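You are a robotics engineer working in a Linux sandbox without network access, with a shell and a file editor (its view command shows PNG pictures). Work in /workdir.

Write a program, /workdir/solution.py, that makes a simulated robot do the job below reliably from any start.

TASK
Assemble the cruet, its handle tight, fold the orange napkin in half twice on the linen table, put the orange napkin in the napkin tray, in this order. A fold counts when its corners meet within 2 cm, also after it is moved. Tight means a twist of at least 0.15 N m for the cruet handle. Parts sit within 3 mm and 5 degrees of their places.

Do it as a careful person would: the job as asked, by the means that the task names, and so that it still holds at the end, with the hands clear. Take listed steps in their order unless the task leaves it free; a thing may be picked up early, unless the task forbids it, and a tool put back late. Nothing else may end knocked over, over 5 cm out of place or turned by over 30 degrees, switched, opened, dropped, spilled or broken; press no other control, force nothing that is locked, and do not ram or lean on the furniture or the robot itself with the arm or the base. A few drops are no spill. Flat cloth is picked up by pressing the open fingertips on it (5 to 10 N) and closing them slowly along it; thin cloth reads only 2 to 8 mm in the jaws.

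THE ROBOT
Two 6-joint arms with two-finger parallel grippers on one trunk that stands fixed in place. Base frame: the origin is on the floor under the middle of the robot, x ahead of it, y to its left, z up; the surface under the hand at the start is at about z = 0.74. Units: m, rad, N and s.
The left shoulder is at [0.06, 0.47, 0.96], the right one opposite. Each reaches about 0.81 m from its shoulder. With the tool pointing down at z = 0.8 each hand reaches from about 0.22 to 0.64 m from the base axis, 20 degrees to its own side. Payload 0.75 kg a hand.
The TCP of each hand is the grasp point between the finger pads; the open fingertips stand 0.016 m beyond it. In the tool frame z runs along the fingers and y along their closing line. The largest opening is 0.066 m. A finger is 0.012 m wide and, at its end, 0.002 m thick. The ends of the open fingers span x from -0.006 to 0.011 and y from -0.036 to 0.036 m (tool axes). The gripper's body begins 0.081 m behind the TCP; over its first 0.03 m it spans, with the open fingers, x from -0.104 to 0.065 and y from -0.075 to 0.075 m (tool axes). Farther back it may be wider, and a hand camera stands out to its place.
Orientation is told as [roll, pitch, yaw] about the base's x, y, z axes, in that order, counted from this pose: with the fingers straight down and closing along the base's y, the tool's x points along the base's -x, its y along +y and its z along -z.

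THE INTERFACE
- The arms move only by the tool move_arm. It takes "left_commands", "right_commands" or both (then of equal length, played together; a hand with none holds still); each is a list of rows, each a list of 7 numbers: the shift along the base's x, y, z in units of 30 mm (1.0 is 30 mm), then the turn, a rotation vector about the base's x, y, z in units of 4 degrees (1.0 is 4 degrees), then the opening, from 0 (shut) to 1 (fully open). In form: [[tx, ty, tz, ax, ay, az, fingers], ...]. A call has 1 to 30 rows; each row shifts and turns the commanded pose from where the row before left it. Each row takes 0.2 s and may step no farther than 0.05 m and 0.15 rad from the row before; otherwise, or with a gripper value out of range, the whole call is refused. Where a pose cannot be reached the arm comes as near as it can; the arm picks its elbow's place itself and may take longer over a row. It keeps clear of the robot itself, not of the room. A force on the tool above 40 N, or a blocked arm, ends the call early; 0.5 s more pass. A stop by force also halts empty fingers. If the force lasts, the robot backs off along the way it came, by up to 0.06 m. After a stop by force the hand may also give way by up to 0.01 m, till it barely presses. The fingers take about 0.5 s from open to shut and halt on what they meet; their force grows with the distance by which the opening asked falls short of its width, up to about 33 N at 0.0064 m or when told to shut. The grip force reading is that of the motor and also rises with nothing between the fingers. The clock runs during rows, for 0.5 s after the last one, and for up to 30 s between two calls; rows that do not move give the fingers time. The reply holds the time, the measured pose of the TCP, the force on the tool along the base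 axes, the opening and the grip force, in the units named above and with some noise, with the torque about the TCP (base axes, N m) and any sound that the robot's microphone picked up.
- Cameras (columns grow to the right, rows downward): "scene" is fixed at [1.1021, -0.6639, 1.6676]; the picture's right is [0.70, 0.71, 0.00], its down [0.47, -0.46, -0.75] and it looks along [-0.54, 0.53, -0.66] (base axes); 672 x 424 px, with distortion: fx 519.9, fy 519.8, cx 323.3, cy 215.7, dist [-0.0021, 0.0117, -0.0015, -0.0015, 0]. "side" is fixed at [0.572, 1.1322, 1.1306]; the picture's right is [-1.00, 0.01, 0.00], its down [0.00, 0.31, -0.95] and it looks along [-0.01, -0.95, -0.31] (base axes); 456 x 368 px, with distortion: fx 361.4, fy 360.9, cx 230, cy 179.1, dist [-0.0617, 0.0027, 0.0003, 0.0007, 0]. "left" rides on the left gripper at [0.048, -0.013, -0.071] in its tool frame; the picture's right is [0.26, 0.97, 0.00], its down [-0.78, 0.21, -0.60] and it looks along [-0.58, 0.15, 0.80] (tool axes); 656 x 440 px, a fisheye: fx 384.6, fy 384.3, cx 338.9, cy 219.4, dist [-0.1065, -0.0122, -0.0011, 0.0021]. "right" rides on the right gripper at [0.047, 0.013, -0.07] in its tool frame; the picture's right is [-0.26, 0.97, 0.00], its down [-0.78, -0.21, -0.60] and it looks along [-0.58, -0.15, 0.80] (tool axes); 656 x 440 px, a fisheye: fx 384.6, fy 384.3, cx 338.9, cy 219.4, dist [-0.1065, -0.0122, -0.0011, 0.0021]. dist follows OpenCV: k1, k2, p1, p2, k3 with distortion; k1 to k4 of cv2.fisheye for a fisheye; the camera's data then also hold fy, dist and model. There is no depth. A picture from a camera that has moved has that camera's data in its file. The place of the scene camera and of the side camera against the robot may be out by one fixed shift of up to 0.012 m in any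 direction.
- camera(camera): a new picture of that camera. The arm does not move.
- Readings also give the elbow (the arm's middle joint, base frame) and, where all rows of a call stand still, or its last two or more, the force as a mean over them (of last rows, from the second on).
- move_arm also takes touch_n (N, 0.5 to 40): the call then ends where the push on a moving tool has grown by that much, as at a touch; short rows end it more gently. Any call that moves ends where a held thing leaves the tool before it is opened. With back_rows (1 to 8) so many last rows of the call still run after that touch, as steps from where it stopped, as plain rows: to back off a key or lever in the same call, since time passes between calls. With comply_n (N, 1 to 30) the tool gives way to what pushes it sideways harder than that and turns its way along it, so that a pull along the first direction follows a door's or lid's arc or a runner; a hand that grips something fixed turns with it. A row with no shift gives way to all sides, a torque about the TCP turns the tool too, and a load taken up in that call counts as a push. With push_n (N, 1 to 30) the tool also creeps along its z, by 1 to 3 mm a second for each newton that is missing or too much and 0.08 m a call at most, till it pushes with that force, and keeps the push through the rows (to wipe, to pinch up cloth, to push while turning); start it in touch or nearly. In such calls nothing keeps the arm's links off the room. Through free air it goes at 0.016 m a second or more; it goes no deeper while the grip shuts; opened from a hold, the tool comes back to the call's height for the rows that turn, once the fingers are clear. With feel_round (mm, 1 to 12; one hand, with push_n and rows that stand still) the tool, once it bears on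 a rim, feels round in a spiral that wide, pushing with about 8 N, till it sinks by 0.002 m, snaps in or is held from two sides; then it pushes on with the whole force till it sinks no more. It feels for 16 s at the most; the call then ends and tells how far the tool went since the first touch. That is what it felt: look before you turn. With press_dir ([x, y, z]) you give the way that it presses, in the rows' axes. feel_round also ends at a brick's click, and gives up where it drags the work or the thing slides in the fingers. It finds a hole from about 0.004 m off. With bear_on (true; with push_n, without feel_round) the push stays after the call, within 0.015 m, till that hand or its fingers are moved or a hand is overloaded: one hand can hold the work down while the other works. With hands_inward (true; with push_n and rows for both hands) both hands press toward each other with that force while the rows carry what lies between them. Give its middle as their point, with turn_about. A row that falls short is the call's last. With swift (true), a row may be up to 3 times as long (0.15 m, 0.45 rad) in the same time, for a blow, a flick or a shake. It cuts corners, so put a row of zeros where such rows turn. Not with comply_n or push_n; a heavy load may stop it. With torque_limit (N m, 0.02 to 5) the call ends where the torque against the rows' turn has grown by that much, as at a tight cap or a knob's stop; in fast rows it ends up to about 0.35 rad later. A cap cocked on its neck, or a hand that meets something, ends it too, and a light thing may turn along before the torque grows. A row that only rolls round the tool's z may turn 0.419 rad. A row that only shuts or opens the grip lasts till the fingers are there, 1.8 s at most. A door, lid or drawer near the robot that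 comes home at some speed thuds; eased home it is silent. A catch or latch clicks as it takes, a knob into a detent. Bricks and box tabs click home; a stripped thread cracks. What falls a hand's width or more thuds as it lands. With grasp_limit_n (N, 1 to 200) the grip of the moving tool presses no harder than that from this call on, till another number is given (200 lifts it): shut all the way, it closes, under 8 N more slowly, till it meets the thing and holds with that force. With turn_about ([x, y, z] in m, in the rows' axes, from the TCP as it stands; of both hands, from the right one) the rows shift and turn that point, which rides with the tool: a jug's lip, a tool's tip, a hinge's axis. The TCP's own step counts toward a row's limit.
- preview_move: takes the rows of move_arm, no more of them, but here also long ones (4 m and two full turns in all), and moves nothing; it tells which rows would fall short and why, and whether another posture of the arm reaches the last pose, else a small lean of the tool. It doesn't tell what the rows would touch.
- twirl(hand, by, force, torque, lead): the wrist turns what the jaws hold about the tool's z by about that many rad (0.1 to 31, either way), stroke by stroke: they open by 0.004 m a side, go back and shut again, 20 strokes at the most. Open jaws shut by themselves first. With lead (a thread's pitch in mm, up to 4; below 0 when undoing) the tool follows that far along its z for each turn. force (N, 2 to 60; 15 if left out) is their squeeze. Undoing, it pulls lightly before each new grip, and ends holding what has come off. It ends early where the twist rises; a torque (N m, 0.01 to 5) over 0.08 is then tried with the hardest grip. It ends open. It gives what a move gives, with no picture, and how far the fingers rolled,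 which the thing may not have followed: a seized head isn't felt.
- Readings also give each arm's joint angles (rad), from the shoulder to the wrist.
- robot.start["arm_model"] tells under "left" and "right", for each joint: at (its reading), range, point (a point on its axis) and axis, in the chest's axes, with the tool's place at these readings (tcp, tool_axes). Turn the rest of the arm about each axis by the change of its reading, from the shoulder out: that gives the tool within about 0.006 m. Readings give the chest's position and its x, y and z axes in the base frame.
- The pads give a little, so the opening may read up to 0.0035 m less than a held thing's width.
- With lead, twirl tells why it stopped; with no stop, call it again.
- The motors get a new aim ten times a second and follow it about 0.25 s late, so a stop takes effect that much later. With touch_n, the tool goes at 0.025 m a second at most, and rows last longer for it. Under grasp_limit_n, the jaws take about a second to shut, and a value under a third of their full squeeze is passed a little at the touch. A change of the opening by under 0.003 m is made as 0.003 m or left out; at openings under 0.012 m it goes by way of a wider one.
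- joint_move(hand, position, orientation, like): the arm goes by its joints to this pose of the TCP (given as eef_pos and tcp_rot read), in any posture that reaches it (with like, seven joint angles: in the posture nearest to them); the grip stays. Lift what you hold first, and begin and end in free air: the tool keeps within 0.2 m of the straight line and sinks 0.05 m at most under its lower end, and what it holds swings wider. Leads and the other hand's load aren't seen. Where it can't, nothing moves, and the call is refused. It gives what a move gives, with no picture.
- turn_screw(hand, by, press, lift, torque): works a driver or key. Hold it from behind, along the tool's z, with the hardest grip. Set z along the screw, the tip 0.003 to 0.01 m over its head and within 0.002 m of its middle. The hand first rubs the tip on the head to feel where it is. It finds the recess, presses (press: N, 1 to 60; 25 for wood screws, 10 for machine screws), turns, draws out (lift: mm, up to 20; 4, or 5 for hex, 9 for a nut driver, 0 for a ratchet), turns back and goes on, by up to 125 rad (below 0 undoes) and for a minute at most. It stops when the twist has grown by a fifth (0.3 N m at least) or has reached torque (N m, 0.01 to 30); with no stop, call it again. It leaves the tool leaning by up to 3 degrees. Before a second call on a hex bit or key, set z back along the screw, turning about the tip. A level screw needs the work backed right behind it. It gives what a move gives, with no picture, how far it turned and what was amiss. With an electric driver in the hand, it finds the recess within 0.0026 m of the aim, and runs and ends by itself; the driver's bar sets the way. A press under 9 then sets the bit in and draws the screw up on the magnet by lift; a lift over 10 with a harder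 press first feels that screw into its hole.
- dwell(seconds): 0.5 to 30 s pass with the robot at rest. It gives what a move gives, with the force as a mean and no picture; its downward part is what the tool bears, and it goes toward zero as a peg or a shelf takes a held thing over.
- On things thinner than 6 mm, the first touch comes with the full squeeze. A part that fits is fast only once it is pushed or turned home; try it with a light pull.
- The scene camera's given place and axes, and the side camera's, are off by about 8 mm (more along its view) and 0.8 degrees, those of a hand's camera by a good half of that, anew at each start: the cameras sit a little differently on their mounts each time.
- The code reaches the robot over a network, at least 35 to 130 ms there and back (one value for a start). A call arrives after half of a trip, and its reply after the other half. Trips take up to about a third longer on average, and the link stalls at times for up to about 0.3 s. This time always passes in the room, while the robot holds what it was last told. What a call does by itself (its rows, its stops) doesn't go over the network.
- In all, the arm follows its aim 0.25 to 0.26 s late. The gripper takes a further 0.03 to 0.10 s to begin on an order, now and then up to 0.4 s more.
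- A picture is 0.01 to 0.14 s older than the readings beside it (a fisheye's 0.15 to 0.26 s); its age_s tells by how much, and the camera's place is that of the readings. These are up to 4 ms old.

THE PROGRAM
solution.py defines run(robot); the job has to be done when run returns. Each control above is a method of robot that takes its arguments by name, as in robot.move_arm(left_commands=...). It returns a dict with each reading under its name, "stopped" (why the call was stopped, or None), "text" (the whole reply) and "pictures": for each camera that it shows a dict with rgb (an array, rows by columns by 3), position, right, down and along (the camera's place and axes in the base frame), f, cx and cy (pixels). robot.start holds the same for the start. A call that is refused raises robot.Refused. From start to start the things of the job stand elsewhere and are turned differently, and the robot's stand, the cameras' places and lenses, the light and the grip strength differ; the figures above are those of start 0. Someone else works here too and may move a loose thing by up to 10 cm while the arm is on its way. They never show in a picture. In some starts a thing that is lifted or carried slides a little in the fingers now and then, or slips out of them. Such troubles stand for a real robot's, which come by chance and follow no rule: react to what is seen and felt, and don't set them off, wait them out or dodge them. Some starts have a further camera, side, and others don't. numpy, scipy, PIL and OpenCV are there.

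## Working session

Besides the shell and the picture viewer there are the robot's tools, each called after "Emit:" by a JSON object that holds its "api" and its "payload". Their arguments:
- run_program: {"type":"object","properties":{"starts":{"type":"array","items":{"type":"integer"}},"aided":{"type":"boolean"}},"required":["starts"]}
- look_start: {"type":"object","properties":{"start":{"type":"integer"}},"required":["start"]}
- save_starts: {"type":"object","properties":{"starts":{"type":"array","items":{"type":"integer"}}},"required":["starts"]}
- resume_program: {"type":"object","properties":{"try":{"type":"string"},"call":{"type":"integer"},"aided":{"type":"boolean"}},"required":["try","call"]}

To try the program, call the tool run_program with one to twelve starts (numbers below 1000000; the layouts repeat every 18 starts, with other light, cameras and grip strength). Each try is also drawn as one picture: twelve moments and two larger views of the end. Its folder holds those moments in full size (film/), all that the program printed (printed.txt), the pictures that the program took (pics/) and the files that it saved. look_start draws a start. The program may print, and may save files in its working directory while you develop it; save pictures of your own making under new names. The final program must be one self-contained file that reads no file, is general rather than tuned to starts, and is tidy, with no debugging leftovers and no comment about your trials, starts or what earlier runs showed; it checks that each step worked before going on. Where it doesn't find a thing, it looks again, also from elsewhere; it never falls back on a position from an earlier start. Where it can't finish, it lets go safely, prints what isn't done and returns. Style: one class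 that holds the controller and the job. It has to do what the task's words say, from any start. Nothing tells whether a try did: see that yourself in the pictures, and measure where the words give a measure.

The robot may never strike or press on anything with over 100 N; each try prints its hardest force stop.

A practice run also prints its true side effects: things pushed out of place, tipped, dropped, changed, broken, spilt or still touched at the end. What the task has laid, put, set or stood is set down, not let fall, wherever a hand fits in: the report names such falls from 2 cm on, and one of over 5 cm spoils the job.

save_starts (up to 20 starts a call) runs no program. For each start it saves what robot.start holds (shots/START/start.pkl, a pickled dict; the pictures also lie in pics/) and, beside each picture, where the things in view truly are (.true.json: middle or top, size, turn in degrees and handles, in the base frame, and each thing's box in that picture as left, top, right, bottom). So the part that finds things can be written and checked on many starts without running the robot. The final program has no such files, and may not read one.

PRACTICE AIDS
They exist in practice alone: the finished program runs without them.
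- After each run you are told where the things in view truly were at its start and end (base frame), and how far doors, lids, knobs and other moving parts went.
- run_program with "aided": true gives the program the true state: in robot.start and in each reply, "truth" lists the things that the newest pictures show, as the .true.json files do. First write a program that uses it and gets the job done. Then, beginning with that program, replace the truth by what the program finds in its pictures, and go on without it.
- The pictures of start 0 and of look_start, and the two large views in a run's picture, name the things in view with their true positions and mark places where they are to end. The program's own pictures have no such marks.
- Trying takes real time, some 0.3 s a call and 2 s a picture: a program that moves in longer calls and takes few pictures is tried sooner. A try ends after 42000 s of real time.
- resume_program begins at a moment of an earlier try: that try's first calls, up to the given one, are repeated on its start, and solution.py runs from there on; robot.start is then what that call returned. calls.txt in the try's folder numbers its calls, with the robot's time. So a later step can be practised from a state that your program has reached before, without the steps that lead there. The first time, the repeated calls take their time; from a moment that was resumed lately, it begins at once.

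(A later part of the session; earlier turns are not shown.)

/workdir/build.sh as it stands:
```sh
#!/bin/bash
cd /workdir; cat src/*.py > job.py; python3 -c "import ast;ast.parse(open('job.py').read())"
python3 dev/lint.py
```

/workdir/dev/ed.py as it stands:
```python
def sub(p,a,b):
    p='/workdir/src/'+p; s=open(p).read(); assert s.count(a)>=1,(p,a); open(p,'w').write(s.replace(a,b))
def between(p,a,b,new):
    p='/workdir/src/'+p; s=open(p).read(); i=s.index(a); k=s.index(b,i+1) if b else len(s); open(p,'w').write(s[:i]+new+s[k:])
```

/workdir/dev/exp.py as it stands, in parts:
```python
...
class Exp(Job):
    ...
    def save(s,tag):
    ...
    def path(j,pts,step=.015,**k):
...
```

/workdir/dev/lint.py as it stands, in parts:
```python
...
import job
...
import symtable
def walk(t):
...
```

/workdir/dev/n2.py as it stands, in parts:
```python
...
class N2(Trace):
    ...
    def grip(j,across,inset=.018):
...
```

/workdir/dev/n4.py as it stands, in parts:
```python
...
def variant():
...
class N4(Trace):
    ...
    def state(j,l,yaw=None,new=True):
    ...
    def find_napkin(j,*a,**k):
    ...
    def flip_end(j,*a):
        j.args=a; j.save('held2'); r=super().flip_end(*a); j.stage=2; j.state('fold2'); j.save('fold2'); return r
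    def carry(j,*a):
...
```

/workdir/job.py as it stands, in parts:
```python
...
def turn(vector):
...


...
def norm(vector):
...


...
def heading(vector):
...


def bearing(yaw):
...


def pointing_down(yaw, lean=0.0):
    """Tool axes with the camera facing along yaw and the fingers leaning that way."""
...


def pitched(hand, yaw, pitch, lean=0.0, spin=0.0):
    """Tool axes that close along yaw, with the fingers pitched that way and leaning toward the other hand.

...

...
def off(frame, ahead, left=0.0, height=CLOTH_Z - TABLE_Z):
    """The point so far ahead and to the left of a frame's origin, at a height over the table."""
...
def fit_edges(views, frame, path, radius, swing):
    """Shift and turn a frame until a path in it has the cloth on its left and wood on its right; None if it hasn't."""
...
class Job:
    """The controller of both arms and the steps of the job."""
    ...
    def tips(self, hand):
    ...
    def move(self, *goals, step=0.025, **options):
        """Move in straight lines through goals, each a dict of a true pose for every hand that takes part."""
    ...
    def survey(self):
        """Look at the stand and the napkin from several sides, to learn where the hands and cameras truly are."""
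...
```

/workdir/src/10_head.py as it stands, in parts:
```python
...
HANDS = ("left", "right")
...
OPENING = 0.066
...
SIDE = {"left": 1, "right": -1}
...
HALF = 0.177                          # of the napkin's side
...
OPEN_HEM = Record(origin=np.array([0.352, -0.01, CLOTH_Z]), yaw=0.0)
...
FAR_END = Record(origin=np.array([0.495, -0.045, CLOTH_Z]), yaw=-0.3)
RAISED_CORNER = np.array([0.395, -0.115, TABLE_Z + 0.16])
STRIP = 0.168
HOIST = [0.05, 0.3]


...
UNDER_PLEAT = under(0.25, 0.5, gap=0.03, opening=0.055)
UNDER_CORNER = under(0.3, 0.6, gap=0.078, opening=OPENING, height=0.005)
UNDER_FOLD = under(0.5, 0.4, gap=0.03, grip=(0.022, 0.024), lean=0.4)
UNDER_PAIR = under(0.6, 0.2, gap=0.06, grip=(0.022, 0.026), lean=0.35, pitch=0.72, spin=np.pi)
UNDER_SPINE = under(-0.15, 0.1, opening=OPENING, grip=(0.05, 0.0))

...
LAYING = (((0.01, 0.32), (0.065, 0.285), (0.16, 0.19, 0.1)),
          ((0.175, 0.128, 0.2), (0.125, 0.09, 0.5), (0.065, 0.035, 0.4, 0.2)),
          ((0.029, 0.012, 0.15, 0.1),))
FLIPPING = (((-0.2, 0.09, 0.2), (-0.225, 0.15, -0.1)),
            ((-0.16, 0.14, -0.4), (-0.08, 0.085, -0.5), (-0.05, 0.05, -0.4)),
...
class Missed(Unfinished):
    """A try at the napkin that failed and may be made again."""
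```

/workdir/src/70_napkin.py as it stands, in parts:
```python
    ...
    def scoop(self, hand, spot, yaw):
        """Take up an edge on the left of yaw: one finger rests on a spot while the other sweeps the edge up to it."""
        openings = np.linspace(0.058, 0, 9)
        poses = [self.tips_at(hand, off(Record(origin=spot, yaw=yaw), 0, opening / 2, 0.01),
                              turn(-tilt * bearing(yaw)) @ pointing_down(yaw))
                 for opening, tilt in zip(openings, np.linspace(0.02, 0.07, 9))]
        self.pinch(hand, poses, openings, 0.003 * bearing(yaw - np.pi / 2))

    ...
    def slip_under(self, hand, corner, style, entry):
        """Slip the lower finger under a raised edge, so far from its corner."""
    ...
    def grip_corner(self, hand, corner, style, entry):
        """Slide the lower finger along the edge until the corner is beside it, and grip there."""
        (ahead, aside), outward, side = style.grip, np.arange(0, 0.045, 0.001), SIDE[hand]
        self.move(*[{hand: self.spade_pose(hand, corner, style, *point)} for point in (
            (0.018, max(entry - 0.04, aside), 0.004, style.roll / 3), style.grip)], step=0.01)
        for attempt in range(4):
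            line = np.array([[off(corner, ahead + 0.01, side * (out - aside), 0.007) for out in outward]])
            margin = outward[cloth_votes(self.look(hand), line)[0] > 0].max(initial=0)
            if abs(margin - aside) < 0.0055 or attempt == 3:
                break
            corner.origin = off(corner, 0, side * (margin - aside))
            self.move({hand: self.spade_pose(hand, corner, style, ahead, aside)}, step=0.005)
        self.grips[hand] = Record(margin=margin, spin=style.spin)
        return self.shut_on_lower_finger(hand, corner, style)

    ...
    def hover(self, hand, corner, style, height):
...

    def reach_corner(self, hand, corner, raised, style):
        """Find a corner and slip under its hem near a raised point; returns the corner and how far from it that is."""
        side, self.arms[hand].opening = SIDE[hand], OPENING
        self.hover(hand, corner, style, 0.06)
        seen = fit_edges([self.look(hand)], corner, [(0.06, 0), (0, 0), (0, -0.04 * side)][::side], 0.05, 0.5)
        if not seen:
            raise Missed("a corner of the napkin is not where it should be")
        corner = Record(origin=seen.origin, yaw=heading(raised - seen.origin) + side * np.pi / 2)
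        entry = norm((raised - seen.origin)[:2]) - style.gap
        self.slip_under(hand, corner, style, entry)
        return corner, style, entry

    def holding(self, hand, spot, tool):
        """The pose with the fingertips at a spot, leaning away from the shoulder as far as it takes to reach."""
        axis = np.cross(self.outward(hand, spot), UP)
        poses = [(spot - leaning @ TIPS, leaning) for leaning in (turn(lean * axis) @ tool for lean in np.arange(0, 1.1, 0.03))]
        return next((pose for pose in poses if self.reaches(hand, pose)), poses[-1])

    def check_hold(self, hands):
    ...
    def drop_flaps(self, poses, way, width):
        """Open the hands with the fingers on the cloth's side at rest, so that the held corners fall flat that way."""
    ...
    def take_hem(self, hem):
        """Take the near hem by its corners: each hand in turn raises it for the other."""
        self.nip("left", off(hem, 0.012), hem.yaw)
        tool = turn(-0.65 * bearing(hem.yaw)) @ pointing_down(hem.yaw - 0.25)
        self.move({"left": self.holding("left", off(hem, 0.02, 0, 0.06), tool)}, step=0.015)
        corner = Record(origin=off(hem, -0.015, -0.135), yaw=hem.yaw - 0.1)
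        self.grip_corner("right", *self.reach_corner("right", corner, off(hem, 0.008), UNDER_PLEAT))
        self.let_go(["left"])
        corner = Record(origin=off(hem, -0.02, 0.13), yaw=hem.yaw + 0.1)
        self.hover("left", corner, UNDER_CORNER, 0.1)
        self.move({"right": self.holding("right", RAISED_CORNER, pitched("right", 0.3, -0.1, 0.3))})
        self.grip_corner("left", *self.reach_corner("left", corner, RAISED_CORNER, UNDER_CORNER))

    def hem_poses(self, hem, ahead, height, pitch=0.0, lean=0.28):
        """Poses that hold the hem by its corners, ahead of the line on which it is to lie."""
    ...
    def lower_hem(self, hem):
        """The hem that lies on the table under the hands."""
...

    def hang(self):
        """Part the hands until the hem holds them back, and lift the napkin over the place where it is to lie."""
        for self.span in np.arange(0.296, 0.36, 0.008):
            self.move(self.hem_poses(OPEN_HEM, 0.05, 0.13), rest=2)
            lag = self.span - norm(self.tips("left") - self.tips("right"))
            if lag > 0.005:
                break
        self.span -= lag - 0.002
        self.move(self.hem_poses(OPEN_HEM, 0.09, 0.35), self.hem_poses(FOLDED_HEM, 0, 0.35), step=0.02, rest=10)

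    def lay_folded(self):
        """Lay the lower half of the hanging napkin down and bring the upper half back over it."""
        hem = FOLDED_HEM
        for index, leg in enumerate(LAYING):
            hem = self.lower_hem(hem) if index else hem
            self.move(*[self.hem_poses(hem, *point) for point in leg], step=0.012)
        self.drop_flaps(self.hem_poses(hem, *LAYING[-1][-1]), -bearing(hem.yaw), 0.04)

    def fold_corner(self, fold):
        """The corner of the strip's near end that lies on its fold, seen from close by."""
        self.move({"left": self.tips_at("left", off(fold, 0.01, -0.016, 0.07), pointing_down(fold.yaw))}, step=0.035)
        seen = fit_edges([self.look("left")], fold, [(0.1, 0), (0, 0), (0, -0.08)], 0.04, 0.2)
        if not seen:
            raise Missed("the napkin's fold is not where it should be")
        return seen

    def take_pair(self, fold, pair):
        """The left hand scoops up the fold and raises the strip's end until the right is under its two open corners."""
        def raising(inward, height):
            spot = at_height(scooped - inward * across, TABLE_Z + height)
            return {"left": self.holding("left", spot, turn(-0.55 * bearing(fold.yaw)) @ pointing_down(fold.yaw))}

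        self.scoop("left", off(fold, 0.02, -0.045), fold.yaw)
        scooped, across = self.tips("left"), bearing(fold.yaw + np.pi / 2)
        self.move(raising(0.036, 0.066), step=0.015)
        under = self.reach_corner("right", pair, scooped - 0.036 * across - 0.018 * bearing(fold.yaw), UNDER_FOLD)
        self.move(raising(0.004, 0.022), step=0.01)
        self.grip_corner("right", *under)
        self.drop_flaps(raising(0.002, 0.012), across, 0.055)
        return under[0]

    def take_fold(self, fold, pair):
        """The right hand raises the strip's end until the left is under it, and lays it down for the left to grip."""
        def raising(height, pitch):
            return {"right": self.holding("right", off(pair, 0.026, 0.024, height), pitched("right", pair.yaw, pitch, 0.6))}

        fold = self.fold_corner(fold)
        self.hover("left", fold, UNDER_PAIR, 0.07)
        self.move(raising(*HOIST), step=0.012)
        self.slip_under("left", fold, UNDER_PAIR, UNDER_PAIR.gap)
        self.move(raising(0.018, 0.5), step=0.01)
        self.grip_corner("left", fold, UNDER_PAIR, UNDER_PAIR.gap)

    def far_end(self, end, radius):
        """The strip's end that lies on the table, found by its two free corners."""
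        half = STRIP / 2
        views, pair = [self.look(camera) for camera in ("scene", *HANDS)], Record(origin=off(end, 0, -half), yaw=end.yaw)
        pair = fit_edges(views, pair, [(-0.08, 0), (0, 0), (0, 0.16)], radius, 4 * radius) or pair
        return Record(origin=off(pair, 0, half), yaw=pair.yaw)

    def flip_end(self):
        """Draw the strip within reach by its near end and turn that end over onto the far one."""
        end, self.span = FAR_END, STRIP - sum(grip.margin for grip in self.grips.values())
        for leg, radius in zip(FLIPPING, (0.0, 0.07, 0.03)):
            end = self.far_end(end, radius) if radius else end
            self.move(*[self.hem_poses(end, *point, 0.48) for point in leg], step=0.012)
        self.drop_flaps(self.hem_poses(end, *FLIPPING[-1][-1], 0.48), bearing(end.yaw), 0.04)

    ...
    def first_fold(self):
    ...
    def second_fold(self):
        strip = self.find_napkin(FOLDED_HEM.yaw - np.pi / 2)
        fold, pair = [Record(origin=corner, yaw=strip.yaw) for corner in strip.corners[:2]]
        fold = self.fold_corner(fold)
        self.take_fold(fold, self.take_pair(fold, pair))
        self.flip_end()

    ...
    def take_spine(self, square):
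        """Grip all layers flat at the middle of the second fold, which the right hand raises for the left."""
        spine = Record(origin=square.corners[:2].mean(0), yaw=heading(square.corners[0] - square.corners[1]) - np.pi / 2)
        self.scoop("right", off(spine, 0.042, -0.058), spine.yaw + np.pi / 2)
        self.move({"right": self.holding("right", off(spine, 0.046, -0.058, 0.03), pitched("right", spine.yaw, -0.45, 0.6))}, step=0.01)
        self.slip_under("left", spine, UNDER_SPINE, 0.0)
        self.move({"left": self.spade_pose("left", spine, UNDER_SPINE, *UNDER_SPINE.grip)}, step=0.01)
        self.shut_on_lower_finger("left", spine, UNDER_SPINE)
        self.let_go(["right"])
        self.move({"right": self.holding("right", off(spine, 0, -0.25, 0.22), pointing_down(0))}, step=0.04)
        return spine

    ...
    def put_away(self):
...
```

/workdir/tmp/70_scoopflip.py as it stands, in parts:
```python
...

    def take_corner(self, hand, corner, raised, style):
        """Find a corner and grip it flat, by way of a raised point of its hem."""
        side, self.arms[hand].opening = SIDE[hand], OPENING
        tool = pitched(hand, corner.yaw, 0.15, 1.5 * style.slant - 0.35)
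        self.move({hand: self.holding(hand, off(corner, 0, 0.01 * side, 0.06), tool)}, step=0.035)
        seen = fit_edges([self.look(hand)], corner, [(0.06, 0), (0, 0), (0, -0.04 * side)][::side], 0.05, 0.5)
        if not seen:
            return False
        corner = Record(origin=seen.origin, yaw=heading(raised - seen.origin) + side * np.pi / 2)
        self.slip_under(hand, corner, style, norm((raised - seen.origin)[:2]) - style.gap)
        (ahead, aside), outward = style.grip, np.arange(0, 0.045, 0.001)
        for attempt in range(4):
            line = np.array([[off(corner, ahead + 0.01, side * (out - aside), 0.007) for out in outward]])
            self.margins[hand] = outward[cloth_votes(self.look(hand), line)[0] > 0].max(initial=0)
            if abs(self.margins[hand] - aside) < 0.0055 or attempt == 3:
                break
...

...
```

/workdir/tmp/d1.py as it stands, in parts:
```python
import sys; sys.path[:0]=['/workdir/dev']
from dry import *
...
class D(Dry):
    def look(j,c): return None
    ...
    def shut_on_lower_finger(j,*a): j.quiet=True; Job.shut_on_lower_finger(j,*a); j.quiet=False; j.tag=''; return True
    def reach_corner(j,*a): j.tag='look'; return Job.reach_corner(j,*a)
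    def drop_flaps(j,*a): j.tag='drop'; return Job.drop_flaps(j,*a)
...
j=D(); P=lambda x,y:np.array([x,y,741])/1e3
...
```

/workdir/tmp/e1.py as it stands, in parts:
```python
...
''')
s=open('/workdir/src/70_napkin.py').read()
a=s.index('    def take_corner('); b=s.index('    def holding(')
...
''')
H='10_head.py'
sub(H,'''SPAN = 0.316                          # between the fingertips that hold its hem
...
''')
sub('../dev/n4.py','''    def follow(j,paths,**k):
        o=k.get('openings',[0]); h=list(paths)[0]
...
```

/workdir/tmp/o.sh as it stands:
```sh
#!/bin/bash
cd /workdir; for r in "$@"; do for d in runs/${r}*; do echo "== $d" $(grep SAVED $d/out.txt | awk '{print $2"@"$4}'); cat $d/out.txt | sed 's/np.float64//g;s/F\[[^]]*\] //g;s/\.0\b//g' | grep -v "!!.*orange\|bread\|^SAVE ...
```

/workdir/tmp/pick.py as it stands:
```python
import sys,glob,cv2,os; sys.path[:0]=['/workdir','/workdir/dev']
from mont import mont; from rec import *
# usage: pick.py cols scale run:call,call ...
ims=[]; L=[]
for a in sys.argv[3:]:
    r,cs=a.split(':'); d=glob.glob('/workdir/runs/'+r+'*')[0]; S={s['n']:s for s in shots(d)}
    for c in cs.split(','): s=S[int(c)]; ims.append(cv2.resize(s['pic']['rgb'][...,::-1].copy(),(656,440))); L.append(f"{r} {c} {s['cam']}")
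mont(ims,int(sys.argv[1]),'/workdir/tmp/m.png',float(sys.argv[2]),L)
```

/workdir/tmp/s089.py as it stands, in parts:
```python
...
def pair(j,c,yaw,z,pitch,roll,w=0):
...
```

View /workdir/tmp/m.png

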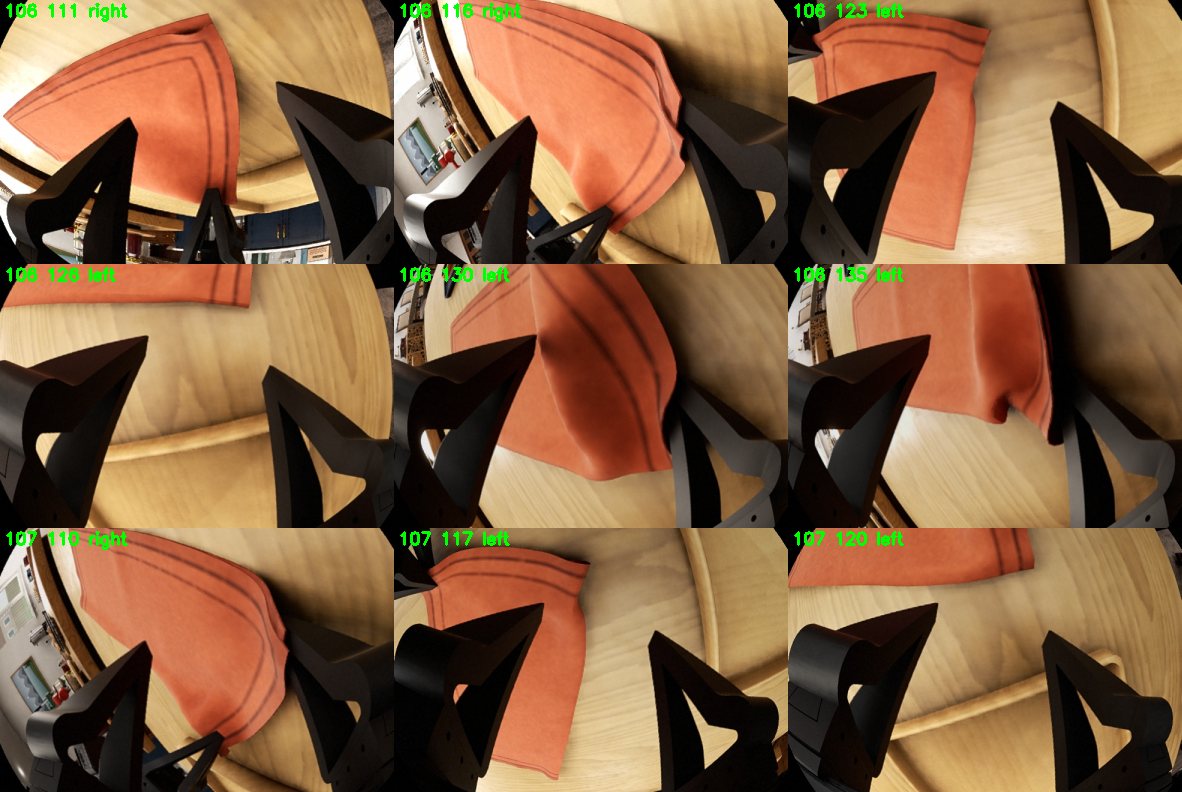

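```bash
cd /workdir && cat > tmp/e.py <<'E'
import sys; sys.path[:0]=['/workdir/dev']
from ed import *
between('70_napkin.py','    def fold_corner(','    def far_end(','''    def fold_corner(self, fold):
        """The corner of the strip's near end that lies on its fold, seen from straight above."""
        self.move({"left": self.holding("left", off(fold, 0.012, -0.016, 0.08), pointing_down(fold.yaw, -0.3))}, step=0.035)
        seen = fit_edges([self.look("left")], fold, [(0.06, 0), (0, 0), (0, -0.06)], 0.04, 0.3)
        if not seen:
            raise Missed("the napkin's fold is not where it should be")
        return seen

    def take_pair(self, fold, pair):
        """The left hand scoops up the fold and raises the strip's end for the right to grip its two open corners."""
        self.scoop("left", off(fold, 0.02, -0.045), fold.yaw)
        top = off(fold, 0.023, -0.045 - TENT[0], TENT[1])
        raising = {"left": self.holding("left", top, turn(-0.55 * bearing(fold.yaw)) @ pointing_down(fold.yaw))}
        self.move(raising, step=0.015)
        under = self.reach_corner("right", pair, top - 0.02 * bearing(fold.yaw), UNDER_FOLD)
        self.grip_corner("right", *under)
        self.drop_flaps(raising, bearing(fold.yaw + np.pi / 2), 0.06)
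        return under[0]

    def take_fold(self, fold, pair):
        """The right hand raises the strip's end for the left to grip the corner on its fold."""
        self.move({"right": self.holding("right", off(pair, 0.026, 0.024, HOIST[0]), pitched("right", pair.yaw, HOIST[1], 0.6))}, step=0.012)
        fold = self.fold_corner(Record(origin=off(fold, 0, -0.02), yaw=fold.yaw))
        self.hover("left", fold, UNDER_PAIR, 0.08)
        self.slip_under("left", fold, UNDER_PAIR, UNDER_PAIR.gap)
        self.grip_corner("left", fold, UNDER_PAIR, UNDER_PAIR.gap)

''')
sub('10_head.py','HOIST = [0.05, 0.3]','HOIST = [0.05, 0.3]\nTENT = [0.026, 0.06]')
sub('70_napkin.py','''    def hang(self):
        """Part the hands until the hem holds them back, and lift the napkin over the place where it is to lie."""
        for self.span in np.arange(0.296, 0.36, 0.008):
            self.move(self.hem_poses(OPEN_HEM, 0.05, 0.13), rest=2)
            lag = self.span - norm(self.tips("left") - self.tips("right"))
            if lag > 0.005:
                break
        self.span -= lag - 0.002
''','''    def stretch(self, hem, length, *point):
        """Part the hands until the edge between them holds them back."""
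        for self.span in length - sum(grip.margin for grip in self.grips.values()) + np.arange(-0.012, 0.05, 0.007):
            self.move(self.hem_poses(hem, *point), step=0.018, rest=2)
            lag = self.span - norm(self.tips("left") - self.tips("right"))
            if lag > 0.005:
                break
        self.span -= lag - 0.002
        self.check_hold(HANDS)

    def hang(self):
        """Lift the napkin over the place where it is to lie."""
        self.stretch(OPEN_HEM, 2 * HALF, 0.05, 0.13)
''')
between('70_napkin.py','        end, self.span = FAR_END','        for leg, radius in','''        end = FAR_END
        self.stretch(end, STRIP, -0.17, 0.09, 0.2, 0.48)
''')
sub('10_head.py','FLIPPING = (((-0.2, 0.09, 0.2), (-0.225, 0.15, -0.1)),','FLIPPING = (((-0.225, 0.15, -0.1),),')
sub('../dev/n4.py',"j.state('fold2');","j.state(f'fold2 span {j.span:.3f}');")
E
python3 tmp/e.py && ./build.sh && python3 tmp/d1.py 2 | awk '$0~/gap +(-|[0-2]?[0-9] )/ || $4<0.35'
cat > solution.py <<'E'
import sys; sys.path[:0]=['/workdir/dev']
from n4 import *
def run(robot):
    v=variant(); j=N4(robot,['104*/fold1','105*/fold1','102_start2/fold1'][v])
    try: j.second_fold(); j.find_napkin(-.3)
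    except Unfinished as e: print(e)
E
echo 0 > tmp/variant
```

```text
slip    r q5  0.63 lim  0.26(j1) over   0 x 190 z  35 tray  96 cruet 223 gap  26 [-1.   0.8  0.5] 
slip    r q5  0.77 lim  0.27(j1) over   0 x 224 z  35 tray  95 cruet 247 gap  17 [-1.   0.8  0.5] 
shut    r q5  0.82 lim  0.30(j1) over   0 x 221 z  37 tray  99 cruet 247 gap  23 [-0.9  1.   0.4] 
fold    l q5  1.34 lim  0.32(j1) over   0 x 356 z 141 tray 108 cruet 263 gap  12 [0.1 1.6 0.2] 
fold    l q5  0.89 lim  0.34(j1) over   0 x 347 z 130 tray  68 cruet 277 gap  19 [0.5 0.9 1.2] 
shut    l q5  0.33 lim  0.57(j1) over   0 x 312 z  44 tray  17 cruet 312 gap  45 [ 1.6  0.3 -0.4] 
flip    r q5  0.34 lim  0.62(j1) over   0 x 202 z  92 tray 202 cruet 179 gap  52 [-0.2  0.3 -0.1] 
flip    l q5  0.31 lim  0.61(j1) over   0 x 263 z  39 tray   9 cruet 331 gap  52 [0.6 0.6 1.6] 
flip    r q5  0.34 lim  0.85(j1) over   0 x 201 z 141 tray 257 cruet 177 gap  59 [-0.2  0.3 -0.1] 
flip    r q5  0.34 lim  0.86(j1) over   0 x 200 z 141 tray 260 cruet 176 gap  65 [-0.2  0.3 -0.1] 
flip    r q5  0.33 lim  0.87(j1) over   0 x 199 z 141 tray 263 cruet 174 gap  72 [-0.2  0.3 -0.1] 
flip    r q5  0.32 lim  0.88(j1) over   0 x 198 z 141 tray 266 cruet 172 gap  79 [-0.2  0.3 -0.1] 
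flip    r q5  0.32 lim  0.88(j1) over   0 x 197 z 141 tray 270 cruet 170 gap  85 [-0.2  0.3 -0.1] 
flip    r q5  0.31 lim  0.89(j1) over   0 x 196 z 141 tray 273 cruet 169 gap  92 [-0.2  0.3 -0.1] 
flip    r q5  0.31 lim  0.90(j1) over   0 x 195 z 141 tray 276 cruet 167 gap  99 [-0.2  0.3 -0.1] 
flip    r q5  0.30 lim  0.91(j1) over   0 x 194 z 141 tray 280 cruet 165 gap 106 [-0.2  0.3 -0.1] 
flip    r q5  0.33 lim  0.93(j1) over   0 x 168 z 151 tray 280 cruet 172 gap 106 [ 0.4  0.6 -0.5] 
```

Emit:
{"api": "resume_program", "payload": {"try": "104_start7", "call": 95, "aided": true}}

```text
start 7: the program ran to its end; ended at 215 s after 60 calls; force stops 0; side effects: none; picture: runs/108_start7/film.png
truly, at the start (base frame, m): salt pot middle [0.355, -0.272, 0.775], turned -90.0 degrees; pepper pot middle [0.355, -0.342, 0.775], turned -90.0 degrees; oregano pot middle [0.433, -0.45, 0.775], turned -90.0 degrees; mustard pot middle [0.352, -0.418, 0.775], turned -90.0 degrees; cruet column middle [0.5, -0.45, 0.771], turned -90.0 degrees; cruet handle middle [0.55, -0.42, 0.764], turned -90.0 degrees; orange napkin middle [0.495, 0.005, 0.741], its own corners [[0.323, 0.189, 0.741], [0.314, -0.167, 0.741], [0.665, -0.175, 0.741], [0.675, 0.172, 0.741]], 98% lying open; linen table top [0.545, -0.02, 0.74], turned -90.0 degrees; napkin tray top [0.445, 0.32, 0.745], turned -90.0 degrees; cruet stand middle [0.489, -0.324, 0.783], turned -90.0 degrees; cruet tray middle [0.445, -0.36, 0.746], turned -90.0 degrees; napkin tray middle [0.445, 0.32, 0.755], turned -90.0 degrees
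truly, at the end (base frame, m): salt pot middle [0.355, -0.272, 0.775], turned -90.0 degrees; pepper pot middle [0.355, -0.342, 0.775], turned -90.0 degrees; oregano pot middle [0.433, -0.45, 0.775], turned -90.0 degrees; mustard pot middle [0.352, -0.418, 0.775], turned -90.0 degrees; cruet column middle [0.5, -0.45, 0.771], turned -90.0 degrees; cruet handle middle [0.55, -0.42, 0.764], turned -90.0 degrees; orange napkin middle [0.429, -0.017, 0.744], its own corners [[0.497, -0.113, 0.744], [0.476, -0.125, 0.741], [0.484, -0.127, 0.741], [0.476, -0.124, 0.742]], 27% lying open; linen table top [0.545, -0.02, 0.74], turned -90.0 degrees; napkin tray top [0.445, 0.32, 0.745], turned -90.0 degrees; napkin tray middle [0.445, 0.32, 0.755], turned -90.0 degrees; cruet tray middle [0.445, -0.36, 0.746], turned -90.0 degrees; cruet stand middle [0.489, -0.324, 0.783], turned -90.0 degrees
```

Emit:
{"api": "resume_program", "payload": {"try": "105_start1", "call": 90, "aided": true}}

```text
start 1: the program ran to its end; ended at 226 s after 57 calls; force stops 0; side effects: none; picture: runs/109_start1/film.png
truly, at the start (base frame, m): salt pot middle [0.355, -0.272, 0.775], turned -90.0 degrees; pepper pot middle [0.355, -0.342, 0.775], turned -90.0 degrees; oregano pot middle [0.433, -0.45, 0.775], turned -90.0 degrees; mustard pot middle [0.352, -0.418, 0.775], turned -90.0 degrees; cruet column middle [0.5, -0.45, 0.771], turned -90.0 degrees; cruet handle middle [0.55, -0.42, 0.764], turned -90.0 degrees; orange napkin middle [0.421, -0.033, 0.741], its own corners [[0.259, 0.16, 0.741], [0.232, -0.195, 0.741], [0.582, -0.221, 0.741], [0.609, 0.124, 0.741]], 98% lying open; linen table top [0.545, -0.02, 0.74], turned -90.0 degrees; napkin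 tray top [0.445, 0.32, 0.745], turned -90.0 degrees; cruet tray middle [0.445, -0.36, 0.746], turned -90.0 degrees; cruet stand middle [0.489, -0.324, 0.783], turned -90.0 degrees; napkin tray middle [0.445, 0.32, 0.755], turned -90.0 degrees
truly, at the end (base frame, m): salt pot middle [0.355, -0.272, 0.775], turned -90.0 degrees; pepper pot middle [0.355, -0.342, 0.775], turned -90.0 degrees; oregano pot middle [0.433, -0.45, 0.775], turned -90.0 degrees; mustard pot middle [0.352, -0.418, 0.775], turned -90.0 degrees; cruet column middle [0.5, -0.45, 0.771], turned -90.0 degrees; cruet handle middle [0.55, -0.42, 0.764], turned -90.0 degrees; orange napkin middle [0.435, -0.046, 0.744], its own corners [[0.493, -0.153, 0.743], [0.478, -0.155, 0.741], [0.486, -0.153, 0.741], [0.481, -0.154, 0.743]], 25% lying open; linen table top [0.545, -0.02, 0.74], turned -90.0 degrees; napkin tray top [0.445, 0.32, 0.745], turned -90.0 degrees; napkin tray middle [0.445, 0.32, 0.755], turned -90.0 degrees; cruet tray middle [0.445, -0.36, 0.746], turned -90.0 degrees; cruet stand middle [0.489, -0.324, 0.783], turned -90.0 degrees
```

Emit:
{"api": "resume_program", "payload": {"try": "102_start2", "call": 95, "aided": true}}

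```text
start 2: the program ran to its end; ended at 212 s after 57 calls; force stops 0; side effects: none; picture: runs/110_start2/film.png
truly, at the start (base frame, m): salt pot middle [0.355, -0.272, 0.775], turned -90.0 degrees; pepper pot middle [0.355, -0.342, 0.775], turned -90.0 degrees; oregano pot middle [0.433, -0.45, 0.775], turned -90.0 degrees; mustard pot middle [0.352, -0.418, 0.775], turned -90.0 degrees; cruet column middle [0.5, -0.45, 0.771], turned -90.0 degrees; cruet handle middle [0.55, -0.42, 0.764], turned -90.0 degrees; orange napkin middle [0.46, -0.042, 0.741], its own corners [[0.285, 0.139, 0.741], [0.283, -0.217, 0.741], [0.634, -0.219, 0.741], [0.637, 0.128, 0.741]], 97% lying open; linen table top [0.545, -0.02, 0.74], turned -90.0 degrees; napkin tray top [0.445, 0.32, 0.745], turned -90.0 degrees; cruet tray middle [0.445, -0.36, 0.746], turned -90.0 degrees; cruet stand middle [0.489, -0.324, 0.783], turned -90.0 degrees; napkin tray middle [0.445, 0.32, 0.755], turned -90.0 degrees
truly, at the end (base frame, m): salt pot middle [0.355, -0.272, 0.775], turned -90.0 degrees; pepper pot middle [0.355, -0.342, 0.775], turned -90.0 degrees; oregano pot middle [0.433, -0.45, 0.775], turned -90.0 degrees; mustard pot middle [0.352, -0.418, 0.775], turned -90.0 degrees; cruet column middle [0.5, -0.45, 0.771], turned -90.0 degrees; cruet handle middle [0.55, -0.42, 0.764], turned -90.0 degrees; orange napkin middle [0.484, -0.045, 0.746], its own corners [[0.523, -0.152, 0.744], [0.51, -0.159, 0.742], [0.515, -0.164, 0.741], [0.518, -0.15, 0.748]], 25% lying open; linen table top [0.545, -0.02, 0.74], turned -90.0 degrees; napkin tray top [0.445, 0.32, 0.745], turned -90.0 degrees; napkin tray middle [0.445, 0.32, 0.755], turned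 -90.0 degrees; cruet tray middle [0.445, -0.36, 0.746], turned -90.0 degrees; cruet stand middle [0.489, -0.324, 0.783], turned -90.0 degrees
```

```bash
cd /workdir && tmp/o.sh 108 109 110
```

```text
== runs/108_start7 pair@120 held2@132 fold2@151
[99] found [[398,138],[310,-4],[602,-196],[700,-48]] size [364,182] yaw -0.59 fill 0.96 err [4,2]
[101] fit 1.04 moved [-3,5] 15 true
[105] hold w[80,399] l 
[109] fit 1.17 moved [-3,-20] 100 true 0[0,7] 3[0,0]
[115] margin 24 moved 11 tip [23,24,6] 0[7,13,28] 3[17,-1,24]
[116] hold w[80,23] r 0[-4,0,-32] 3[15,2,-29]
[118] drop w[80,23] l  at[29,119,60]
[123] fit 0.85 moved [-27,-33] 180 true
[130] margin 28 moved 0 tip [22,-26,6]
[131] hold w[23,19] l 
[137] hold w[23,19] l  r 0[-7,1,-29] 3[12,2,-32]
[142] fit 0.99 moved [15,3] -28 true 1[-8,-1] 2[0,0]
[146] fit 1.31 moved [0,0] 18 true 1[-9,-1] 2[-1,-1]
[148] drop w[23,19] r 0[-7,1,-28] 3[12,-1,-30] at[-35,19,15] l  at[-38,141,12]
[151] ## fold2 span 0.126 3-2[-9,0] 0-2[8,17] 1-2[-8,-1] z [4,1,1,2] gap 24 top 29
[155] found [[362,88],[312,-84],[484,-124],[540,34]] size [198,191] yaw -0.3 fill 0.92 err [3]
== runs/109_start1 pair@114 held2@126 fold2@143
[94] found [[412,144],[314,0],[596,-200],[712,-76]] size [382,191] yaw -0.63 fill 0.88 err [4,6]
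[96] fit 1.00 moved [0,2] 0 true
[101] hold w[24,394] l 
[105] fit 1.07 moved [-9,-1] -25 true 0[4,2] 3[6,1]
[109] margin 29 moved 0 tip [22,22,3] 0[15,-5,27] 3[18,-7,22]
[110] hold w[24,20] r 0[21,2,-33] 3[22,1,-29]
[112] drop w[24,20] l  at[26,108,64]
[117] fit 0.78 moved [-22,-33] 300 true
[124] margin 21 moved 0 tip [23,-25,3]
[125] hold w[20,20] l 
[129] hold w[20,20] l  r 0[15,-1,-37] 3[20,-1,-33]
[134] fit 0.94 moved [20,-24] -42 true 1[-5,-2] 2[3,3]
[138] fit 1.29 moved [1,2] 24 true 1[-5,-5] 2[2,1]
[140] drop w[20,20] r 0[15,-7,-39] 3[19,-5,-35] at[-34,30,15] l  at[-34,143,15]
[143] ## fold2 span 0.116 3-2[-4,-3] 0-2[7,2] 1-2[-7,-4] z [3,1,1,3] gap 15 top 24
[147] found [[368,70],[316,-100],[490,-148],[540,6]] size [200,188] yaw -0.32 fill 0.93 err [6]
== runs/110_start2 pair@121 held2@133 fold2@148
[99] found [[384,122],[300,-20],[596,-200],[694,-56]] size [368,181] yaw -0.54 fill 0.96 err [7,5]
[101] fit 0.97 moved [-4,6] 45 true
[106] hold w[22,397] l 
[110] fit 1.11 moved [-9,-5] -50 true 0[4,-7] 3[3,-7]
[116] margin 23 moved 8 tip [23,24,5] 0[18,-7,26] 3[17,-8,24]
[117] hold w[22,19] r 0[21,-1,-31] 3[21,1,-31]
[119] drop w[22,19] l  at[22,107,62]
[124] fit 0.97 moved [-27,-26] 225 true
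  ** [126] OOR: row 7 (row 7: the arm can't take that pose from this posture;  left OOR: row 7 (row 7: the arm can't take that pose from this posture;
  ** [130] OOR: row 1 (row 1: the arm can't take that pose from this posture;  left OOR: row 1 (row 1: the arm can't take that pose from this posture;
[131] margin 23 moved 0 tip [38,-10,18]
[132] hold w[19,19] l 
  ** [134] OOR: row 1 (row 1: the arm can't take that pose from this posture;  left OOR: row 1 (row 1: the arm can't take that pose from this posture;
[134] hold w[22,19] l  r 0[19,-5,-34] 3[17,-1,-34]
  ** [136] OOR: row 1 (row 1: the arm can't take that pose from this posture;  left OOR: row 1 (row 1: the arm can't take that pose from this posture;
[139] NO FIT [[-193,14,93],[107,-22,2],[113,-24,1],[-195,13,91]]
[143] fit 0.40 moved [35,-11] -120 true 1[15,-6] 2[22,-8]
[145] drop w[19,19] r 0[15,-2,-34] 3[15,0,-34] at[-30,33,31] l  at[-26,122,29]
[148] ## fold2 span 0.086 3-2[-3,14] 0-2[2,14] 1-2[-7,3] z [4,2,1,8] gap 16 top 35
[152] found [[470,74],[368,-78],[520,-156],[608,-10]] size [187,187] yaw -0.51 fill 0.89 err [5]
```

```bash
cd /workdir; cat > tmp/e.py <<'E'
import sys; sys.path[:0]=['/workdir/dev']
from ed import *
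sub('70_napkin.py','''        fold = self.fold_corner(Record(origin=off(fold, 0, -0.02), yaw=fold.yaw))
''','''        fold.origin = off(fold, -0.02, -0.04)
        fold.origin = self.fold_corner(fold).origin
''')
sub('70_napkin.py','''            hem = self.lower_hem(hem) if index else hem
            self.move(*[self.hem_poses(hem, *point) for point in leg], step=0.012)
        self.drop_flaps(self.hem_poses(hem, *LAYING[-1][-1]), -bearing(hem.yaw), 0.04)
''','''            hem = self.lower_hem(hem) if index else hem
            aim = Record(origin=off(hem, *CREEP[:2]), yaw=hem.yaw + CREEP[2])
            self.move(*[self.hem_poses(aim, *point) for point in leg], step=0.012)
        self.drop_flaps(self.hem_poses(aim, *LAYING[-1][-1]), -bearing(hem.yaw), 0.04)
''')
sub('10_head.py','STRIP = 0.168','STRIP = 0.168\nCREEP = (-0.003, -0.006, 0.025)')
sub('70_napkin.py','np.linspace(0.058, 0, 9)','np.linspace(0.062, 0, 9)')
sub('70_napkin.py','np.linspace(0.02, 0.07, 9)','np.linspace(0.01, 0.05, 9)')
sub('70_napkin.py','off(fold, 0.02, -0.045), fold.yaw)','off(fold, 0.02, -0.048), fold.yaw)')
sub('70_napkin.py','off(spine, 0.042, -0.058)','off(spine, 0.042, -0.063)')
sub('70_napkin.py','off(spine, 0.046, -0.058, 0.03)','off(spine, 0.046, -0.063, 0.03)')
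sub('10_head.py','under(-0.15, 0.1,','under(-0.08, 0.1,')
E
python3 tmp/e.py && ./build.sh && python3 tmp/d1.py 2 | grep "fold\|slip\|shut" && python3 tmp/d1.py 3 | grep "shut\|drop\|carry"
cat > tmp/whole.py <<'E'
import sys; sys.path[:0]=['/workdir/dev']
from n4 import *
def run(robot):
    j=N4(robot); j.survey(); j.save('survey')
    try: j.first_fold(); j.second_fold(); j.put_away()
    except Unfinished as e: print(e)
E
cp tmp/whole.py solution.py; python3 tmp/pick.py 3 .55 108:123,130 109:117,124,146 110:124
```

```text
slip    r q5  0.63 lim  0.26(j1) over   0 x 190 z  35 tray  96 cruet 223 gap  26 [-1.   0.8  0.5] 
slip    r q5  0.77 lim  0.27(j1) over   0 x 224 z  35 tray  95 cruet 247 gap  17 [-1.   0.8  0.5] 
shut    r q5  0.82 lim  0.30(j1) over   0 x 221 z  37 tray  99 cruet 247 gap  23 [-0.9  1.   0.4] 
fold    r q5  0.44 lim  0.32(j1) over   0 x 201 z  31 tray 106 cruet 201 gap  72 [-1.   0.4  1. ] 
fold    l q5  1.33 lim  0.39(j1) over   0 x 328 z 141 tray 112 cruet 259 gap  -8 [0.1 1.6 0.2] 
fold    l q5  0.83 lim  0.41(j1) over   0 x 319 z 130 tray  71 cruet 273 gap  -5 [0.5 0.8 1.2] 
slip    l q5  0.37 lim  0.67(j1) over   0 x 249 z  43 tray  16 cruet 343 gap  11 [ 1.8  0.4 -0.5] 
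slip    l q5  0.37 lim  0.59(j1) over   0 x 257 z  43 tray  21 cruet 310 gap  17 [ 1.6  0.4 -0.3] 
shut    l q5  0.30 lim  0.60(j1) over   0 x 284 z  44 tray  18 cruet 315 gap  26 [ 1.8  0.3 -0.6] 
shut    l q5  0.64 lim  0.36(j1) over   0 x 240 z  43 tray 137 cruet 186 gap   4 [-1.1  0.7  0.2] 
carry   l q5  0.68 lim  0.16(j1) over   0 x 244 z  37 tray   0 cruet 155 gap 145 [-0.   0.7 -2.8] 
drop    l q5  0.72 lim  0.21(j5) over   0 x 335 z 115 tray   0 cruet 541 gap 498 [-0.   0.7 -2.8] 
drop    l q5  0.73 lim  0.18(j5) over   0 x 335 z 120 tray   0 cruet 571 gap 504 [-0.   0.9 -2.9] 
```

View /workdir/tmp/m.png

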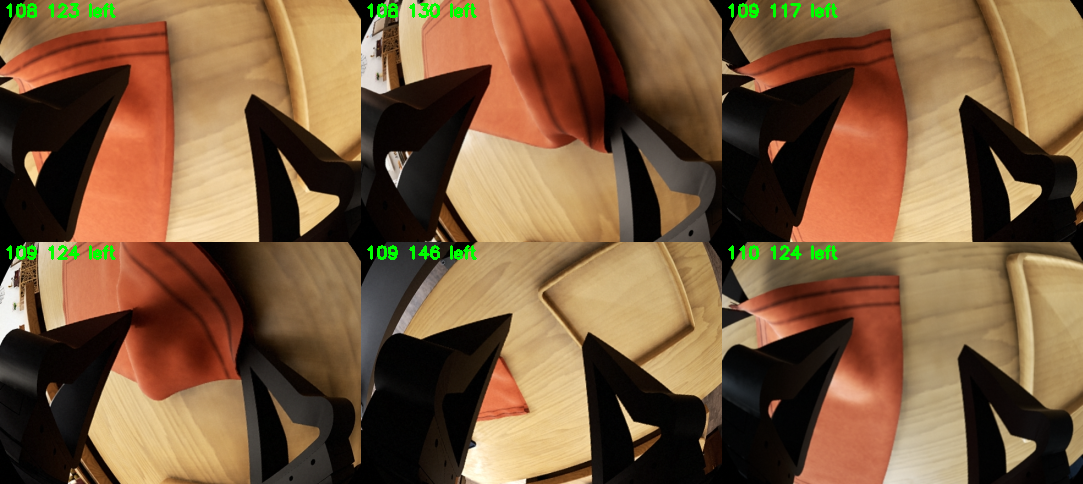

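```bash
cd /workdir && cat > tmp/e.py <<'E'
import sys; sys.path[:0]=['/workdir/dev']
from ed import *
between('70_napkin.py','    def reach_corner(','        corner = Record(origin=seen.origin','''    def find_corner(self, hand, corner, style):
        """The place of a corner, seen from close above."""
        side, self.arms[hand].opening = SIDE[hand], OPENING
        self.hover(hand, corner, style, 0.06)
        seen = fit_edges([self.look(hand)], corner, [(0.06, 0), (0, 0), (0, -0.04 * side)][::side], 0.05, 0.5)
        if not seen:
            raise Missed("a corner of the napkin is not where it should be")
        return seen.origin

    def reach_corner(self, hand, corner, raised, style):
        """Grip a corner flat, by way of a raised point of its hem."""
        place = self.find_corner(hand, corner, style)
''')
between('70_napkin.py','        corner = Record(origin=seen.origin','    def holding(','''        corner = Record(origin=place, yaw=heading(raised - place) + SIDE[hand] * np.pi / 2)
        self.grip_corner(hand, corner, style, norm((raised - place)[:2]) - style.gap)
        return corner

''')
sub('70_napkin.py','''        """Slide the lower finger along the edge until the corner is beside it, and grip there."""
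        (ahead, aside), outward, side = style.grip, np.arange(0, 0.045, 0.001), SIDE[hand]
''','''        """Slip under an edge, slide along it until its corner is beside the fingers, and grip there."""
        (ahead, aside), outward, side = style.grip, np.arange(0, 0.045, 0.001), SIDE[hand]
        self.slip_under(hand, corner, style, entry)
''')
sub('70_napkin.py','self.grip_corner("right", *self.reach_corner("right", corner, off(hem, 0.008), UNDER_PLEAT))','self.take_corner("right", corner, off(hem, 0.008), UNDER_PLEAT)')
sub('70_napkin.py','self.grip_corner("left", *self.reach_corner("left", corner, RAISED_CORNER, UNDER_CORNER))','self.take_corner("left", corner, RAISED_CORNER, UNDER_CORNER)')
sub('70_napkin.py','def reach_corner','def take_corner')
between('70_napkin.py','    def fold_corner(','    def far_end(','''    def take_pair(self, fold, pair):
        """The left hand scoops up the fold and raises the strip's end for the right to grip its two open corners."""
        fold.origin = self.find_corner("left", fold, UNDER_PAIR)
        self.scoop("left", off(fold, 0.02, -0.048), fold.yaw)
        top = off(fold, 0.023, -0.07, 0.06)
        raising = {"left": self.holding("left", top, turn(-0.55 * bearing(fold.yaw)) @ pointing_down(fold.yaw))}
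        self.move(raising, step=0.015)
        pair.origin = self.take_corner("right", pair, top - 0.02 * bearing(fold.yaw), UNDER_FOLD).origin
        self.drop_flaps(raising, bearing(fold.yaw + np.pi / 2), 0.06)

    def take_fold(self, fold, pair):
        """The right hand raises the strip's end for the left to grip the corner on its fold."""
        fold.origin = off(fold, -0.015, -0.02)
        self.hover("left", fold, UNDER_PAIR, 0.12)
        self.move({"right": self.holding("right", off(pair, 0.03, 0.024, 0.05), pitched("right", pair.yaw, 0.2, 0.65))}, step=0.012)
        fold.origin = self.find_corner("left", fold, UNDER_PAIR)
        self.grip_corner("left", fold, UNDER_PAIR, 0.05)

''')
sub('70_napkin.py','''        fold = self.fold_corner(fold)
        self.take_fold(fold, self.take_pair(fold, pair))''','''        self.take_pair(fold, pair)
        self.take_fold(fold, pair)''')
sub('10_head.py','HOIST = [0.05, 0.3]\nTENT = [0.026, 0.06]\n','')
sub('10_head.py','under(0.6, 0.2, gap=0.06, ','under(0.78, 0.1, ')
sub('../tmp/d1.py',"def reach_corner(j,*a): j.tag='look'; return Job.reach_corner(j,*a)","""def find_corner(j,h,c,s):
        j.tag='look'; r=Job.find_corner(j,h,c,s); j.k=getattr(j,'k',0)+1; return off(c,-.007,-.03) if j.k==3 else r""")
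E
python3 tmp/e.py && ./build.sh && python3 tmp/d1.py 2 | head -16
```

```text
look    l q5  0.84 lim  0.66(j1) over   0 x 233 z 110 tray  56 cruet 377 gap 283 [0.5 0.8 1.2] 
pinch   l q5  0.88 lim  0.43(j1) over   0 x 334 z 103 tray  58 cruet 262 gap 226 [0.1 1.  0.2] 
tent    l q5  0.99 lim  0.45(j1) over   0 x 338 z 103 tray  75 cruet 267 gap 238 [ 0.6  1.1 -0.3] 
look    r q5  0.59 lim  0.65(j1) over   0 x 187 z 121 tray 207 cruet 185 gap  42 [-0.4  0.6  0.5] 
slip    r q5  0.63 lim  0.26(j1) over   0 x 190 z  35 tray  95 cruet 223 gap  26 [-1.   0.8  0.5] 
slip    r q5  0.77 lim  0.27(j1) over   0 x 225 z  35 tray  95 cruet 248 gap  17 [-1.   0.8  0.5] 
shut    r q5  0.82 lim  0.30(j1) over   0 x 221 z  37 tray  99 cruet 248 gap  23 [-0.9  1.   0.4] 
drop    l q5  1.09 lim  0.48(j1) over   0 x 357 z 103 tray  75 cruet 290 gap  65 [ 0.6  1.1 -0.3] 
drop    l q5  1.16 lim  0.52(j1) over   0 x 377 z 124 tray  94 cruet 324 gap  93 [ 0.6  1.3 -0.2] 
fold    l q5  1.00 lim  0.64(j1) over   0 x 358 z 170 tray  89 cruet 362 gap 110 [0.4 1.  1.2] 
fold    r q5  0.30 lim  0.32(j1) over   0 x 202 z  30 tray 106 cruet 186 gap 135 [-1.1  0.3  1. ] 
look    l q5  0.80 lim  0.70(j1) over   0 x 323 z 110 tray  62 cruet 372 gap  91 [0.5 0.8 1.2] 
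slip    l q5  0.43 lim  0.66(j1) over   0 x 251 z  45 tray  19 cruet 345 gap  22 [ 1.7  0.4 -0.6] 
slip    l q5  0.43 lim  0.59(j1) over   0 x 259 z  45 tray  24 cruet 311 gap  22 [ 1.5  0.4 -0.3] 
shut    l q5  0.41 lim  0.59(j1) over   0 x 287 z  46 tray  24 cruet 316 gap  27 [ 1.5  0.4 -0.5] 
flip    r q5  0.28 lim  0.64(j1) over   0 x 202 z  90 tray 204 cruet 178 gap  52 [-0.2  0.3 -0.1] 
```

```bash
cd /workdir && sed -i 's/pair.yaw, 0.2, 0.65)/pair.yaw, 0.3, 0.6)/; s/0\.48)/0.42)/g' src/70_napkin.py && ./build.sh && python3 tmp/d1.py 2 | sed -n '11,17p;34,44p'
```

```text
fold    r q5  0.44 lim  0.32(j1) over   0 x 202 z  31 tray 106 cruet 197 gap 135 [-1.   0.4  1. ] 
look    l q5  0.80 lim  0.70(j1) over   0 x 323 z 110 tray  62 cruet 372 gap  83 [0.5 0.8 1.2] 
slip    l q5  0.43 lim  0.66(j1) over   0 x 251 z  45 tray  19 cruet 345 gap   8 [ 1.7  0.4 -0.6] 
slip    l q5  0.43 lim  0.59(j1) over   0 x 259 z  45 tray  24 cruet 311 gap  12 [ 1.5  0.4 -0.3] 
shut    l q5  0.41 lim  0.59(j1) over   0 x 287 z  46 tray  24 cruet 316 gap  20 [ 1.5  0.4 -0.5] 
flip    r q5  0.39 lim  0.62(j1) over   0 x 203 z  92 tray 204 cruet 184 gap  38 [-0.2  0.4 -0.1] 
flip    l q5  0.35 lim  0.61(j1) over   0 x 261 z  38 tray   8 cruet 328 gap  38 [0.5 0.6 1.7] 
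flip    r q5  0.43 lim  0.92(j1) over   0 x 170 z 157 tray 280 cruet 176 gap  91 [ 0.3  0.7 -0.4] 
flip    l q5  0.64 lim  0.83(j1) over   0 x 246 z 139 tray 109 cruet 355 gap  91 [0.5 1.  1.8] 
flip    r q5  0.69 lim  0.51(j1) over   0 x 186 z  90 tray 293 cruet  39 gap  93 [ 0.7  1.  -1. ] 
flip    l q5  1.08 lim  0.08(j1) over   0 x 262 z  76 tray  55 cruet 282 gap  93 [0.6 1.5 1.8] 
flip    r q5  0.75 lim  0.50(j1) over   0 x 364 z  73 tray 288 cruet  27 gap  97 [ 0.6  0.7 -1.1] 
flip    l q5  1.30 lim  0.06(j1) over   0 x 432 z  52 tray  34 cruet 272 gap  97 [0.5 1.3 1.8] 
drop    r q5  0.75 lim  0.47(j1) over   0 x 364 z  73 tray 288 cruet  19 gap  97 [ 0.6  0.8 -1.1] 
drop    l q5  1.24 lim  0.03(j1) over   0 x 434 z  51 tray  32 cruet 271 gap  97 [0.5 1.2 1.7] 
drop    r q5  0.83 lim  0.46(j1) over   0 x 392 z  82 tray 300 cruet  21 gap 104 [ 0.5  1.  -1. ] 
drop    l q5  1.19 lim  0.06(j1) over   0 x 451 z  53 tray  34 cruet 278 gap 104 [0.5 1.3 1.8] 
```

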